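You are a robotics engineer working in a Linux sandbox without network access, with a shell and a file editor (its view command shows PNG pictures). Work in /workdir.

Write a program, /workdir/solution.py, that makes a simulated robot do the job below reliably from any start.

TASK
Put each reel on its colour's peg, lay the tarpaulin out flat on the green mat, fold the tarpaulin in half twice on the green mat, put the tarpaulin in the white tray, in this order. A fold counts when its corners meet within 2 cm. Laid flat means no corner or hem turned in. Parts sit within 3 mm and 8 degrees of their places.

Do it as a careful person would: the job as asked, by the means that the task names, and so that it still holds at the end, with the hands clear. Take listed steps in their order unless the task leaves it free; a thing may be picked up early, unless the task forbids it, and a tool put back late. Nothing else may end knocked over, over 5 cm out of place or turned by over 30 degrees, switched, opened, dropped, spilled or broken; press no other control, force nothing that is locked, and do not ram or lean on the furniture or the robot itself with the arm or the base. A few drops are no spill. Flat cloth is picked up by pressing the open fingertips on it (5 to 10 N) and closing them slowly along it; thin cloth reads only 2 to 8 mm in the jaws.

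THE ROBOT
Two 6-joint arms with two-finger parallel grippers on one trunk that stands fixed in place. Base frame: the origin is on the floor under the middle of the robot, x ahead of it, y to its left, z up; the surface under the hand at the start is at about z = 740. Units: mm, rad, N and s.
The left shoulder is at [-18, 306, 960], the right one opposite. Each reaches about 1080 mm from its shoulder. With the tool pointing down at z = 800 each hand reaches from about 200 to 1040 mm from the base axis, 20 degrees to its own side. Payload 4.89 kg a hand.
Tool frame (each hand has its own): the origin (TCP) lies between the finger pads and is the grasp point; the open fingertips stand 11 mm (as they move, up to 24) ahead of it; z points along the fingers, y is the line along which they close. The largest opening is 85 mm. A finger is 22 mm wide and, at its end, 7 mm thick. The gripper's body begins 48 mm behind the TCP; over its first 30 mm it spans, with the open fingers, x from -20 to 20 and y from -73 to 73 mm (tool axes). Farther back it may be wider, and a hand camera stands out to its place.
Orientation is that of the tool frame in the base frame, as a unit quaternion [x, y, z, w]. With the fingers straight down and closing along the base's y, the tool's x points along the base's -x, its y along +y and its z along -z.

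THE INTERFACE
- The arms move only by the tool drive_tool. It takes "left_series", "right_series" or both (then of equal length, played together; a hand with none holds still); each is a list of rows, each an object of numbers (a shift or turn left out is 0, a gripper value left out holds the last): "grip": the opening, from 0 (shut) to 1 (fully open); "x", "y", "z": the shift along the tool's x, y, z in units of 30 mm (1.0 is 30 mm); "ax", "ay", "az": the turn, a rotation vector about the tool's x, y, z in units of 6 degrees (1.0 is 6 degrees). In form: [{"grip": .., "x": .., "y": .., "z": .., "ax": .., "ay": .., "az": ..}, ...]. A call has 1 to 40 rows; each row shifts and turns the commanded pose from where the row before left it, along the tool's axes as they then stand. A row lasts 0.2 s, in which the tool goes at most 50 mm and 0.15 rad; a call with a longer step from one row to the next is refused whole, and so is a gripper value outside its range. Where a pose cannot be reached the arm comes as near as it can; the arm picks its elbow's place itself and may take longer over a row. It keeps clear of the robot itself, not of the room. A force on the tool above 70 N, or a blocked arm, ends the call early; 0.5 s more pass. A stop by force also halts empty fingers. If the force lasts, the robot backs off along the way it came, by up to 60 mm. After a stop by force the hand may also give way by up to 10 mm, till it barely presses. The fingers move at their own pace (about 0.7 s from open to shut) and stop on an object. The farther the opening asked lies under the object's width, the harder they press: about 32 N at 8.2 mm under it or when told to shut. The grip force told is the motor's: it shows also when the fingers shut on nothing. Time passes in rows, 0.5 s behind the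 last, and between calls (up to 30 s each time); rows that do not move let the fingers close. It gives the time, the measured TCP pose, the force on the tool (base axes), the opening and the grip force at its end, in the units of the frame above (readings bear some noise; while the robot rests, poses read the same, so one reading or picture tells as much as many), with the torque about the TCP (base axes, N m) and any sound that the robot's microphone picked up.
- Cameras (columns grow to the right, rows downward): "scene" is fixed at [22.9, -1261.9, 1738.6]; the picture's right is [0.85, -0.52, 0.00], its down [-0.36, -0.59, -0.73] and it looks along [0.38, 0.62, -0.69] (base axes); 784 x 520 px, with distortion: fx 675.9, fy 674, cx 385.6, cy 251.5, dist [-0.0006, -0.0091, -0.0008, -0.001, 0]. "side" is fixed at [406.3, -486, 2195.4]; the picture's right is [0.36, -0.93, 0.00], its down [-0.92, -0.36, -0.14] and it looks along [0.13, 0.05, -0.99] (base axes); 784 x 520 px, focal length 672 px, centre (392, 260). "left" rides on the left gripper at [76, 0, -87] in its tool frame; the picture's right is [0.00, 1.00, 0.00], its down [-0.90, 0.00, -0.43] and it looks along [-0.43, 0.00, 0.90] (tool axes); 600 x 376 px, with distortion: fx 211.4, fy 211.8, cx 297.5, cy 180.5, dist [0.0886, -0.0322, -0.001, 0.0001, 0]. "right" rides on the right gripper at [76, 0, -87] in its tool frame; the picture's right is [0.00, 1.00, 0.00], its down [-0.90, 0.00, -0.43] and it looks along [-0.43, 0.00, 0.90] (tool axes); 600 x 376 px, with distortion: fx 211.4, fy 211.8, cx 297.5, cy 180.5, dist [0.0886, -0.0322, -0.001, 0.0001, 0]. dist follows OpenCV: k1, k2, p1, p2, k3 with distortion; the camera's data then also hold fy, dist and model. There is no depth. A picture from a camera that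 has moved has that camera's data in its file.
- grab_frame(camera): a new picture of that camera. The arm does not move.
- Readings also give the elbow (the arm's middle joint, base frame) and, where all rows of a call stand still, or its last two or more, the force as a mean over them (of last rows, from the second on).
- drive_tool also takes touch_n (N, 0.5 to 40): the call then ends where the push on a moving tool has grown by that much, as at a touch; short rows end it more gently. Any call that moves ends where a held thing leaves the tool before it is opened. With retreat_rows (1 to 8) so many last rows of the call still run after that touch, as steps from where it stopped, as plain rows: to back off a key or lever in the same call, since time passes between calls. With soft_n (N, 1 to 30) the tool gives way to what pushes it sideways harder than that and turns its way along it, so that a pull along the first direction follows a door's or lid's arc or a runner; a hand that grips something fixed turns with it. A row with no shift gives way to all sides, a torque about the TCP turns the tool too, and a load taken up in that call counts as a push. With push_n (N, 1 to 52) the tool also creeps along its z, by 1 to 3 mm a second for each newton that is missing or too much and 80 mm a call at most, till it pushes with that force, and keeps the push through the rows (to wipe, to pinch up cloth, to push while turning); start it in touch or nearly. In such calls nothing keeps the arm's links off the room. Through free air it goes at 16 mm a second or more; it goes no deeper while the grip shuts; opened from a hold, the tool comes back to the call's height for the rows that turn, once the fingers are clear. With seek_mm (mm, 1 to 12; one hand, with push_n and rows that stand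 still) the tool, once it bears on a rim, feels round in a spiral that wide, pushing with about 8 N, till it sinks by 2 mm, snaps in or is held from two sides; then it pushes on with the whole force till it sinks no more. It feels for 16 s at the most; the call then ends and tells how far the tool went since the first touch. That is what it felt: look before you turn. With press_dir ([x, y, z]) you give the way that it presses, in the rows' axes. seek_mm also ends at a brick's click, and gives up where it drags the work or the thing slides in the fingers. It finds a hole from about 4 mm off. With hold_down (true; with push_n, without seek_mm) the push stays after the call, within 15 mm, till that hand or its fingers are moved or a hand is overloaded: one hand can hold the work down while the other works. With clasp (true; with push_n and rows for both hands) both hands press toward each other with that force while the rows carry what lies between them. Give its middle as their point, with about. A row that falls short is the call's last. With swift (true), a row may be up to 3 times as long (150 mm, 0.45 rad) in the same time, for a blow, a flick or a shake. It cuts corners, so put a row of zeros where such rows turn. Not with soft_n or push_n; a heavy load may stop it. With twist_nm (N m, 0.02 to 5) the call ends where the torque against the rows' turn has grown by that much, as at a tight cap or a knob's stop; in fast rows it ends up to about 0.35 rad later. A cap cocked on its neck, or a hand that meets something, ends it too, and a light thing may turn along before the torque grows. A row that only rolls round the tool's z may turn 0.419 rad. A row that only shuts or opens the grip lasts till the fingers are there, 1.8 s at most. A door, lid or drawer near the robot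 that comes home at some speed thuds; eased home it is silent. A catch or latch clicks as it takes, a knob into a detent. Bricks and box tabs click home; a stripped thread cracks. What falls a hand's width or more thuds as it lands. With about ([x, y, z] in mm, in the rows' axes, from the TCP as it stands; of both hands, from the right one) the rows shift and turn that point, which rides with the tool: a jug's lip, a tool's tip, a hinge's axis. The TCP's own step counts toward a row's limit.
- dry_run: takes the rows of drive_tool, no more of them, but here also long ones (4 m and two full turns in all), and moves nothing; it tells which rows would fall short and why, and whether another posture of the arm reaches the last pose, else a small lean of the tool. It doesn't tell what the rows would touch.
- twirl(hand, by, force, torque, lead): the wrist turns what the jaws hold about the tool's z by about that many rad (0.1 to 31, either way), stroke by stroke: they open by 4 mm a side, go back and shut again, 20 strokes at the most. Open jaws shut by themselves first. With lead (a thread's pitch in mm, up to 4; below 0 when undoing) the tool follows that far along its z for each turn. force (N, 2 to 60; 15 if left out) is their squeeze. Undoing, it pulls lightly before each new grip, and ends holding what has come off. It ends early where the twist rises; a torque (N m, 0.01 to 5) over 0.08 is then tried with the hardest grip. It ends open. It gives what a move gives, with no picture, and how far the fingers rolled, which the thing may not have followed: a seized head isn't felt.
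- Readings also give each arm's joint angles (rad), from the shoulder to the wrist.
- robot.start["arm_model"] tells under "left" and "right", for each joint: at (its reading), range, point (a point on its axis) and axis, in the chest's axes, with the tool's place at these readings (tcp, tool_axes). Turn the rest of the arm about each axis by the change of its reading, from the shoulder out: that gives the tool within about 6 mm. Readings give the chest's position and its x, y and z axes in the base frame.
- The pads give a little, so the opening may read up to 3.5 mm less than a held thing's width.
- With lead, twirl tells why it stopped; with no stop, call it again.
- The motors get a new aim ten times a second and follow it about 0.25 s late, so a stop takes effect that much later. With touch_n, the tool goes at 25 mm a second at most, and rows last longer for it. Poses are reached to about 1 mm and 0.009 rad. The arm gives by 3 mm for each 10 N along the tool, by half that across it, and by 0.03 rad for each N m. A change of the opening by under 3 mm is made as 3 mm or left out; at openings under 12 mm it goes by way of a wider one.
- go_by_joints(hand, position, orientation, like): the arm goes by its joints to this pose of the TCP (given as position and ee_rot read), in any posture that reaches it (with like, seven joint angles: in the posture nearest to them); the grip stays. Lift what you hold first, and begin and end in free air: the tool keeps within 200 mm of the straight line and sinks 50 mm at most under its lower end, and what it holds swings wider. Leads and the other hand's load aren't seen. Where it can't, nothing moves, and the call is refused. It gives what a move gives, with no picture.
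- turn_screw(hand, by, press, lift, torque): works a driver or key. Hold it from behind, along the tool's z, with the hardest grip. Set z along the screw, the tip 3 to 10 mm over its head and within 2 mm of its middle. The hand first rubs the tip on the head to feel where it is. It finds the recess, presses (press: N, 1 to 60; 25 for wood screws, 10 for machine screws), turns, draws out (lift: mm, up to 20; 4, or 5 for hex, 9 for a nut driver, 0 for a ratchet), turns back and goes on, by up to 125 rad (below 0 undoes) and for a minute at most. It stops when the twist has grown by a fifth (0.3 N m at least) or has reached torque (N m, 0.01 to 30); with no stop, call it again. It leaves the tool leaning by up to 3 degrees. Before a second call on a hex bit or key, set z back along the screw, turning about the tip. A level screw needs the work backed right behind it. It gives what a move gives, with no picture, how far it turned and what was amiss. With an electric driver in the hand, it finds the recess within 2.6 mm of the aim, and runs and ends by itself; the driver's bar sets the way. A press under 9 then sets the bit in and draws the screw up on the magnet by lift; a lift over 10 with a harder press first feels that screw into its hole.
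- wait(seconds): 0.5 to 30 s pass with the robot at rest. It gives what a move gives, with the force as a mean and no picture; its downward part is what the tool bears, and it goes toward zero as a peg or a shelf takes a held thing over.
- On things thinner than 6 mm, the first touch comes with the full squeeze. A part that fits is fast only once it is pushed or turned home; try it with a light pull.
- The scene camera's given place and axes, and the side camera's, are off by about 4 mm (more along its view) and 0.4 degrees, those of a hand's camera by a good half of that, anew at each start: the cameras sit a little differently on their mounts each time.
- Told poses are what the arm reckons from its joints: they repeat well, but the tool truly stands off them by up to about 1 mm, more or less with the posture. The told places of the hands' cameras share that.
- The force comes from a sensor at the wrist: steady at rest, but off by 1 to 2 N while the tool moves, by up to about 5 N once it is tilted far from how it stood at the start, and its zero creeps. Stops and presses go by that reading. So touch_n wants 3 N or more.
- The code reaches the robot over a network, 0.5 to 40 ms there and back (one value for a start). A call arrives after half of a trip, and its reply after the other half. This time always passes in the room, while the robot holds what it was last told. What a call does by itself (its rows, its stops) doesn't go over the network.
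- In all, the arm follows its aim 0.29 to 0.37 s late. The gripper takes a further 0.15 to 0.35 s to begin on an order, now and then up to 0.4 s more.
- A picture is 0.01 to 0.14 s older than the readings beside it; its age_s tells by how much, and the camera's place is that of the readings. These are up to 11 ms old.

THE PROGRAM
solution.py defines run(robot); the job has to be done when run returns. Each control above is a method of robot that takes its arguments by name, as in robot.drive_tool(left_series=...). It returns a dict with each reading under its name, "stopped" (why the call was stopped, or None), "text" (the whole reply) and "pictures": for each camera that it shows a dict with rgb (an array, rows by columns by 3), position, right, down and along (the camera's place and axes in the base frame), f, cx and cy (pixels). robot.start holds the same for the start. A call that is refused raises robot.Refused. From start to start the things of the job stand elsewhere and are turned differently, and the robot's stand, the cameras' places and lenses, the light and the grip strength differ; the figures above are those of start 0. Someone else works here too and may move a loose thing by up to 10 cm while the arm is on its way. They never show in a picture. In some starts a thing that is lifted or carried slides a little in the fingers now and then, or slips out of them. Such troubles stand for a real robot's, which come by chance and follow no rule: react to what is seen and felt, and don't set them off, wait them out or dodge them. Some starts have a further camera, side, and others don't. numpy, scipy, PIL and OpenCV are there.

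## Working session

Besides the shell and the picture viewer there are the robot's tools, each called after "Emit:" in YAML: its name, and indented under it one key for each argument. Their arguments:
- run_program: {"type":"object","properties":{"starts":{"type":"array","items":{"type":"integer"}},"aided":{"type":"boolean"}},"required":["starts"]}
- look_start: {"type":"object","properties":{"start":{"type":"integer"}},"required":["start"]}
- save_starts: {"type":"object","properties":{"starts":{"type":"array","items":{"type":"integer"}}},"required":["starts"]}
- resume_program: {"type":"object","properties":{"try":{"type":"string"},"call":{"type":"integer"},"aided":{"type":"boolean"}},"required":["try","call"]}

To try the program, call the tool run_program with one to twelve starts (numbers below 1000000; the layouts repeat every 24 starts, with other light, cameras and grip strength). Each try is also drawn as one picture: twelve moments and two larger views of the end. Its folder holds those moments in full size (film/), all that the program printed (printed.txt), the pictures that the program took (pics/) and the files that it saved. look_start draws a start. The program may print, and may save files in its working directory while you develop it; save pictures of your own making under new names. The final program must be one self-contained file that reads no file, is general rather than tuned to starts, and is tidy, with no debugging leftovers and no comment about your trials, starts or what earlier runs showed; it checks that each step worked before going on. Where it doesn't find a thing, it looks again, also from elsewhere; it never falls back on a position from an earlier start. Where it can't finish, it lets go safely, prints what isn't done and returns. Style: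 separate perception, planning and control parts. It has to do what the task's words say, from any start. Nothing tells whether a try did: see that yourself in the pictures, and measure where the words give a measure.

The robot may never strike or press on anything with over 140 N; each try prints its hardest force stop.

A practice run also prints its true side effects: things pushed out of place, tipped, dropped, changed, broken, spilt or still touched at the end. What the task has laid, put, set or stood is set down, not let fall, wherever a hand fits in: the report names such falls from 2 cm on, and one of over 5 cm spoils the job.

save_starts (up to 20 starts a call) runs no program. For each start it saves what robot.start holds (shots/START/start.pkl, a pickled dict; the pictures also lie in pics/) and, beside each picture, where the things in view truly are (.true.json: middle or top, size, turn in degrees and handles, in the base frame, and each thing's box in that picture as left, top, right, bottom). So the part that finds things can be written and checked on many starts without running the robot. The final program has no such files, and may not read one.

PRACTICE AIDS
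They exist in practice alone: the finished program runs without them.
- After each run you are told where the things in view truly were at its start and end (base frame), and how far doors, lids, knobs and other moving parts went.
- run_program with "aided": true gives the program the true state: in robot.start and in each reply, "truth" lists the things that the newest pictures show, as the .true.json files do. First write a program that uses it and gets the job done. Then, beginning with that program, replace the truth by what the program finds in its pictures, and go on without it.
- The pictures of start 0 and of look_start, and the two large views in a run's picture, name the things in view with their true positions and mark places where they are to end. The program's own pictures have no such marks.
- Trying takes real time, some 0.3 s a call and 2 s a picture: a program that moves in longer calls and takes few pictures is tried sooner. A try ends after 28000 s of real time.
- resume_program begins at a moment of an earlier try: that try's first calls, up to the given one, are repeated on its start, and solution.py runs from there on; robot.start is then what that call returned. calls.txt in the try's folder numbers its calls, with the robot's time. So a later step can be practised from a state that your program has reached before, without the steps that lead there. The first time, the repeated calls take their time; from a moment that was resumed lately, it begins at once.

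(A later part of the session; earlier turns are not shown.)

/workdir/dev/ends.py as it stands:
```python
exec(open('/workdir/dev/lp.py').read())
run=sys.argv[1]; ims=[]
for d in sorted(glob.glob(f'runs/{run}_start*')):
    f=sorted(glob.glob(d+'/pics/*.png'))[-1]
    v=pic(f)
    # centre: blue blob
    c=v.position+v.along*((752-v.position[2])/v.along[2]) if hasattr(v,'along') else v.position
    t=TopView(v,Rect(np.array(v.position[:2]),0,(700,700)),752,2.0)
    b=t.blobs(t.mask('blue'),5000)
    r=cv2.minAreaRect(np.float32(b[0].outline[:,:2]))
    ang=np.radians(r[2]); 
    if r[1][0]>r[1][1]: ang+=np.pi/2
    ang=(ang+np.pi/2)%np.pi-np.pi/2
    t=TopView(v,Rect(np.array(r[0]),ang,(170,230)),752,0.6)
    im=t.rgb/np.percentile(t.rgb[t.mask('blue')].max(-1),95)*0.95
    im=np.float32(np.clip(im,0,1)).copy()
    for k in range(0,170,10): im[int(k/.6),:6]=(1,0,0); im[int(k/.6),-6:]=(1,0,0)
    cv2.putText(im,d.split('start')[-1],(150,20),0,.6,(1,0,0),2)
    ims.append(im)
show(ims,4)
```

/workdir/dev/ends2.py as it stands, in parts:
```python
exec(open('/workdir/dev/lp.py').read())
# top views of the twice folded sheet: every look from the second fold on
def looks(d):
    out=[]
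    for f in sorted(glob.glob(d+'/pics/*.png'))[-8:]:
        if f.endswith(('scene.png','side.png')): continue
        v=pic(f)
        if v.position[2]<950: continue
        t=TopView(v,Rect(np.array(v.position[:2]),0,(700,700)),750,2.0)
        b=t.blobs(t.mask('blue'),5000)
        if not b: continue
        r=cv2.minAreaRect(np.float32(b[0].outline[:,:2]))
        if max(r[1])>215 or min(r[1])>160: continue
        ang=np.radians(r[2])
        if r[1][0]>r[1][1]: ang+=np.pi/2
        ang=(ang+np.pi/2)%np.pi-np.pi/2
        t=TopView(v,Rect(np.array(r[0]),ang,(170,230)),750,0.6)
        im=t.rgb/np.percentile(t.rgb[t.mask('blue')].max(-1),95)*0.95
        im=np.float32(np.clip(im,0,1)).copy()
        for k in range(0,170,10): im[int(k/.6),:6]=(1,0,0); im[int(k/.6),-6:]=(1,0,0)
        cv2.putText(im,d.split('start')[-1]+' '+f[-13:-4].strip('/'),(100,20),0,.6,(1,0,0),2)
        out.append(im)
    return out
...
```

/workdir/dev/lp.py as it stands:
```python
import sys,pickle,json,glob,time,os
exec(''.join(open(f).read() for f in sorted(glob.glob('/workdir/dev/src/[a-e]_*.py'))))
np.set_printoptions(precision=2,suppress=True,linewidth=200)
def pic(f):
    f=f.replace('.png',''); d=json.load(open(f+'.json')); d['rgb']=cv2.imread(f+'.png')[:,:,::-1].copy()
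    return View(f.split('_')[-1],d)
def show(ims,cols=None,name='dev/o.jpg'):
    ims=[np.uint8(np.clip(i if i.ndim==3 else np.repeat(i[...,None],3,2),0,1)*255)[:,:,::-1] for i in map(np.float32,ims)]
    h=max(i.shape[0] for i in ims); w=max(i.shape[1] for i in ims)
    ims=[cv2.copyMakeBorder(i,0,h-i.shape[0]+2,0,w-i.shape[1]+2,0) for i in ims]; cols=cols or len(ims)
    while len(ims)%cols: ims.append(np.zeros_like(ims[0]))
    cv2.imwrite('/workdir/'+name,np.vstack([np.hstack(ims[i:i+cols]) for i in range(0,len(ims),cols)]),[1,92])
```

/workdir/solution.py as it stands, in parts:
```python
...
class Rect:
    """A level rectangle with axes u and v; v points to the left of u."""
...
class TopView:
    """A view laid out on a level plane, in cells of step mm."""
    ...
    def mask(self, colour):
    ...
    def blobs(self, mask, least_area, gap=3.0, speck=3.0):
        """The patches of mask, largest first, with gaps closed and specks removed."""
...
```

```bash
cd /workdir && for f in $(grep -l "LAYOUT.*TWIST" runs/0[5-7]*/log.txt); do d=$(dirname $f); echo "$(basename $d) $(grep LAYOUT $f | cut -d' ' -f2- | sed 's/ [0-9:]*$//') own: $(grep '^TARP f2' $f | sed 's/.*MAX//' | tr -d '\n')"; done; cat dev/v_twist.py dev/v_turn.py dev/v_skew.py | head -80
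```

```text
065_start961 15 {'TWIST': 0.14} own:  8.6 8.3 9.2 16.0
065_start962 13 {'TWIST': 0.06} own:  12.1 14.0 13.1 15.2
065_start963 14 {'TWIST': 0.1} own:  11.4 12.1 12.2 12.2
065_start964 11 {'TWIST': 0.14} own:  9.4 10.4 9.7 13.3
065_start965 10 {'TWIST': 0.1} own:  9.9 11.2 10.7 15.9
065_start966 1 {'TWIST': 0.06} own:  10.1 10.0 11.2 13.9
065_start967 3 {'TWIST': 0.14} own:  9.6 10.0 10.4 12.4
065_start968 21 {'TWIST': 0.06} own:  10.7 10.5 10.6 8.5
065_start969 17 {'TWIST': 0.06} own:  10.8 11.4 12.7 12.2
065_start970 13 {'TWIST': 0.06} own:  8.8 8.4 8.9 14.6
065_start973 3 {'TWIST': 0.14} own:  9.2 9.5 10.4 14.6
065_start975 2 {'TWIST': 0.1} own:  8.3 7.9 8.6 13.3
066_start961 15 {'TWIST': 0.06, 'FALL_SHORT': (5.5, -5.6)} own:  13.6 11.6 14.4 14.6
066_start962 13 {'TWIST': 0.08, 'FALL_SHORT': (5.5, -8.3)} own:  17.3 16.3 17.1 17.8
066_start963 14 {'TWIST': 0.11, 'FALL_SHORT': (5.5, -12.3)} own:  20.0 20.0 21.8 21.6
066_start964 11 {'TWIST': 0.04, 'FALL_SHORT': (5.5, -2.9)} own:  11.9 11.9 13.1 16.2
066_start966 1 {'TWIST': 0.08, 'FALL_SHORT': (5.5, -8.3)} own:  14.7 14.9 16.3 16.3
066_start967 3 {'TWIST': 0.11, 'FALL_SHORT': (5.5, -12.3)} own:  19.3 18.3 19.7 22.6
066_start968 21 {'TWIST': 0.04, 'FALL_SHORT': (5.5, -2.9)} own:  11.2 11.2 12.0 9.9
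066_start969 17 {'TWIST': 0.06, 'FALL_SHORT': (5.5, -5.6)} own:  11.2 10.5 12.4 13.7
072_start2426 11 {'SECOND': 1, 'TWIST': 0.03, 'FALL_SHORT': (6.5, -1.0)} own:  12.2 11.9 11.8 15.3
072_start2427 3 {'SECOND': -1, 'TWIST': 0.03, 'FALL_SHORT': (6.5, -1.0)} own:  12.7 12.7 15.3 16.4
072_start2430 3 {'SECOND': 1, 'TWIST': 0.03, 'FALL_SHORT': (6.5, -1.0)} own:  10.5 9.2 9.9 12.7
072_start2431 9 {'SECOND': -1, 'TWIST': 0.03, 'FALL_SHORT': (6.5, -1.0)} own: 
072_start979 14 {'SECOND': -1, 'TWIST': 0.03, 'FALL_SHORT': (6.5, -1.0)} own:  11.9 11.9 12.7 13.9
import os as _os
def variant(k):
    return {'STOW_MORE': ((7, 6), (7, 0), (10, 10))[int(_os.getcwd().split('start')[1]) % 3]}
import os as _os
def variant(k):
    n = int(_os.getcwd().split('start')[1])
    v = {'SECOND': (1, -1)[n % 2]}
    if n // 2 % 2: v.update(TWIST=0.03, FALL_SHORT=(6.5, -1.0))
    return v
def variant(k):
    v = {'FOLD_SKEW': 0.7, 'FALL_SHORT': (5.0, 2.5)}
    if k == 0:
        real = fold_line
        def shifted(sheet):
            spots, half = real(sheet)
            return [s - 3.75 * heading(math.radians(45)) for s in spots], half
        v['fold_line'] = shifted
    return v
```

```bash
cd /workdir && grep -h "^FALL_SHORT\|^FOLD_SKEW\|^TWIST" runs/065_start961/solution.py && python3 dev/ends.py 065
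```

```text
FOLD_SKEW = 0.3
FALL_SHORT = (5.5, 2.5)
TWIST = 0.0
```

View /workdir/dev/o.jpg

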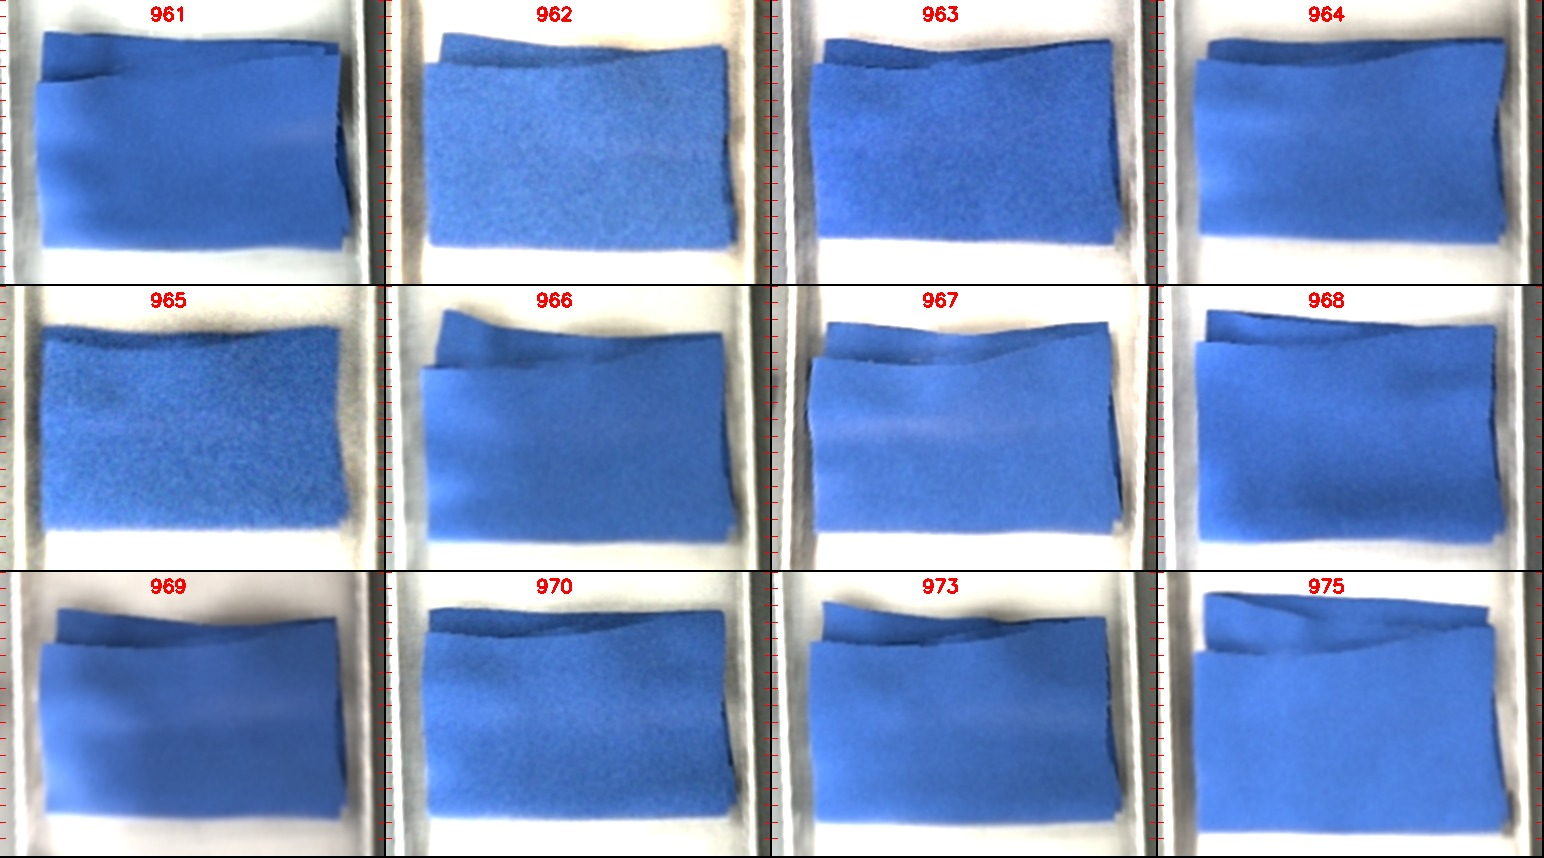

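```bash
cd /workdir && cat > dev/ends3.py <<'EOF'
exec(open('/workdir/dev/lp.py').read())
ims=[]
for s in sys.argv[1:]:
    d=glob.glob(f'runs/07[78]_start{s}')[-1]
    v=pic(sorted(glob.glob(d+'/pics/*.png'))[-1])
    t=TopView(v,Rect(np.array(v.position[:2]),0,(700,700)),752,2.0)
    r=cv2.minAreaRect(np.float32(t.blobs(t.mask('blue'),5000)[0].outline[:,:2]))
    ang=np.radians(r[2])
    if r[1][0]>r[1][1]: ang+=np.pi/2
    ang=(ang+np.pi/2)%np.pi-np.pi/2
    R=Rect(np.array(r[0]),ang,(170,230))
    t=TopView(v,R,752,0.125)
    im=t.rgb[60:460,140:520]
    im=np.float32(np.clip(im/np.percentile(t.rgb[t.mask('blue')].max(-1),95)*1.1,0,1)).copy()
    for k in range(0,50,5): im[k*8,:(24 if k%10==0 else 10)]=(1,0,0)
    cv2.putText(im,s,(250,24),0,.7,(1,0,0),2)
    ims.append(im)
show(ims,4)
EOF
python3 dev/ends3.py 2439 2445 2449 2452 2454 2457 2458 2459; cmp solution.py dev/final_077.py && cmp solution.py runs/078_start2457/solution.py && echo "solution.py is the version that was tried"; grep -n "open(\|pickle\|truth\|imwrite" solution.py
```

```text
solution.py is the version that was tried
```

View /workdir/dev/o.jpg

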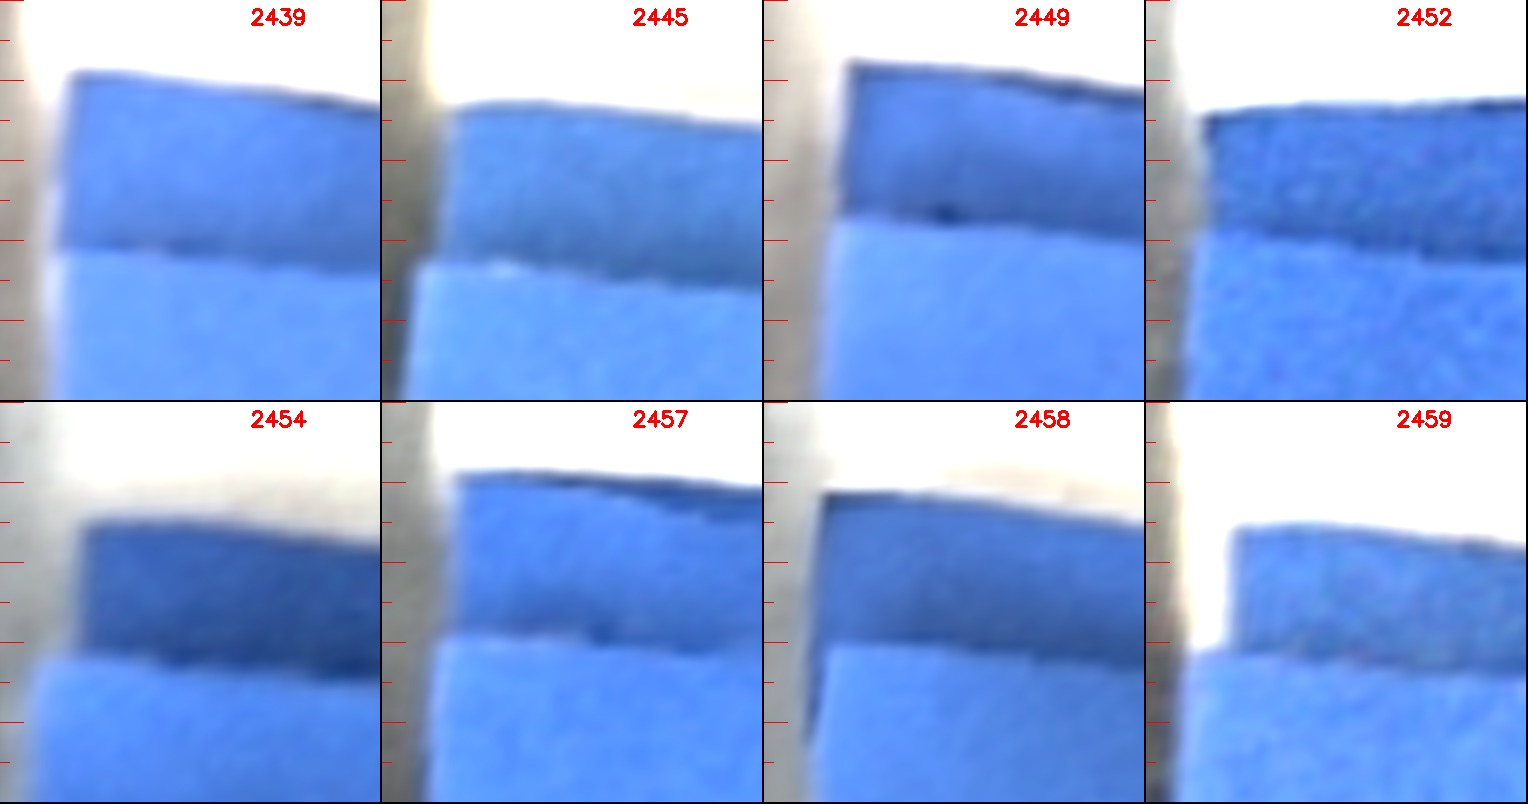

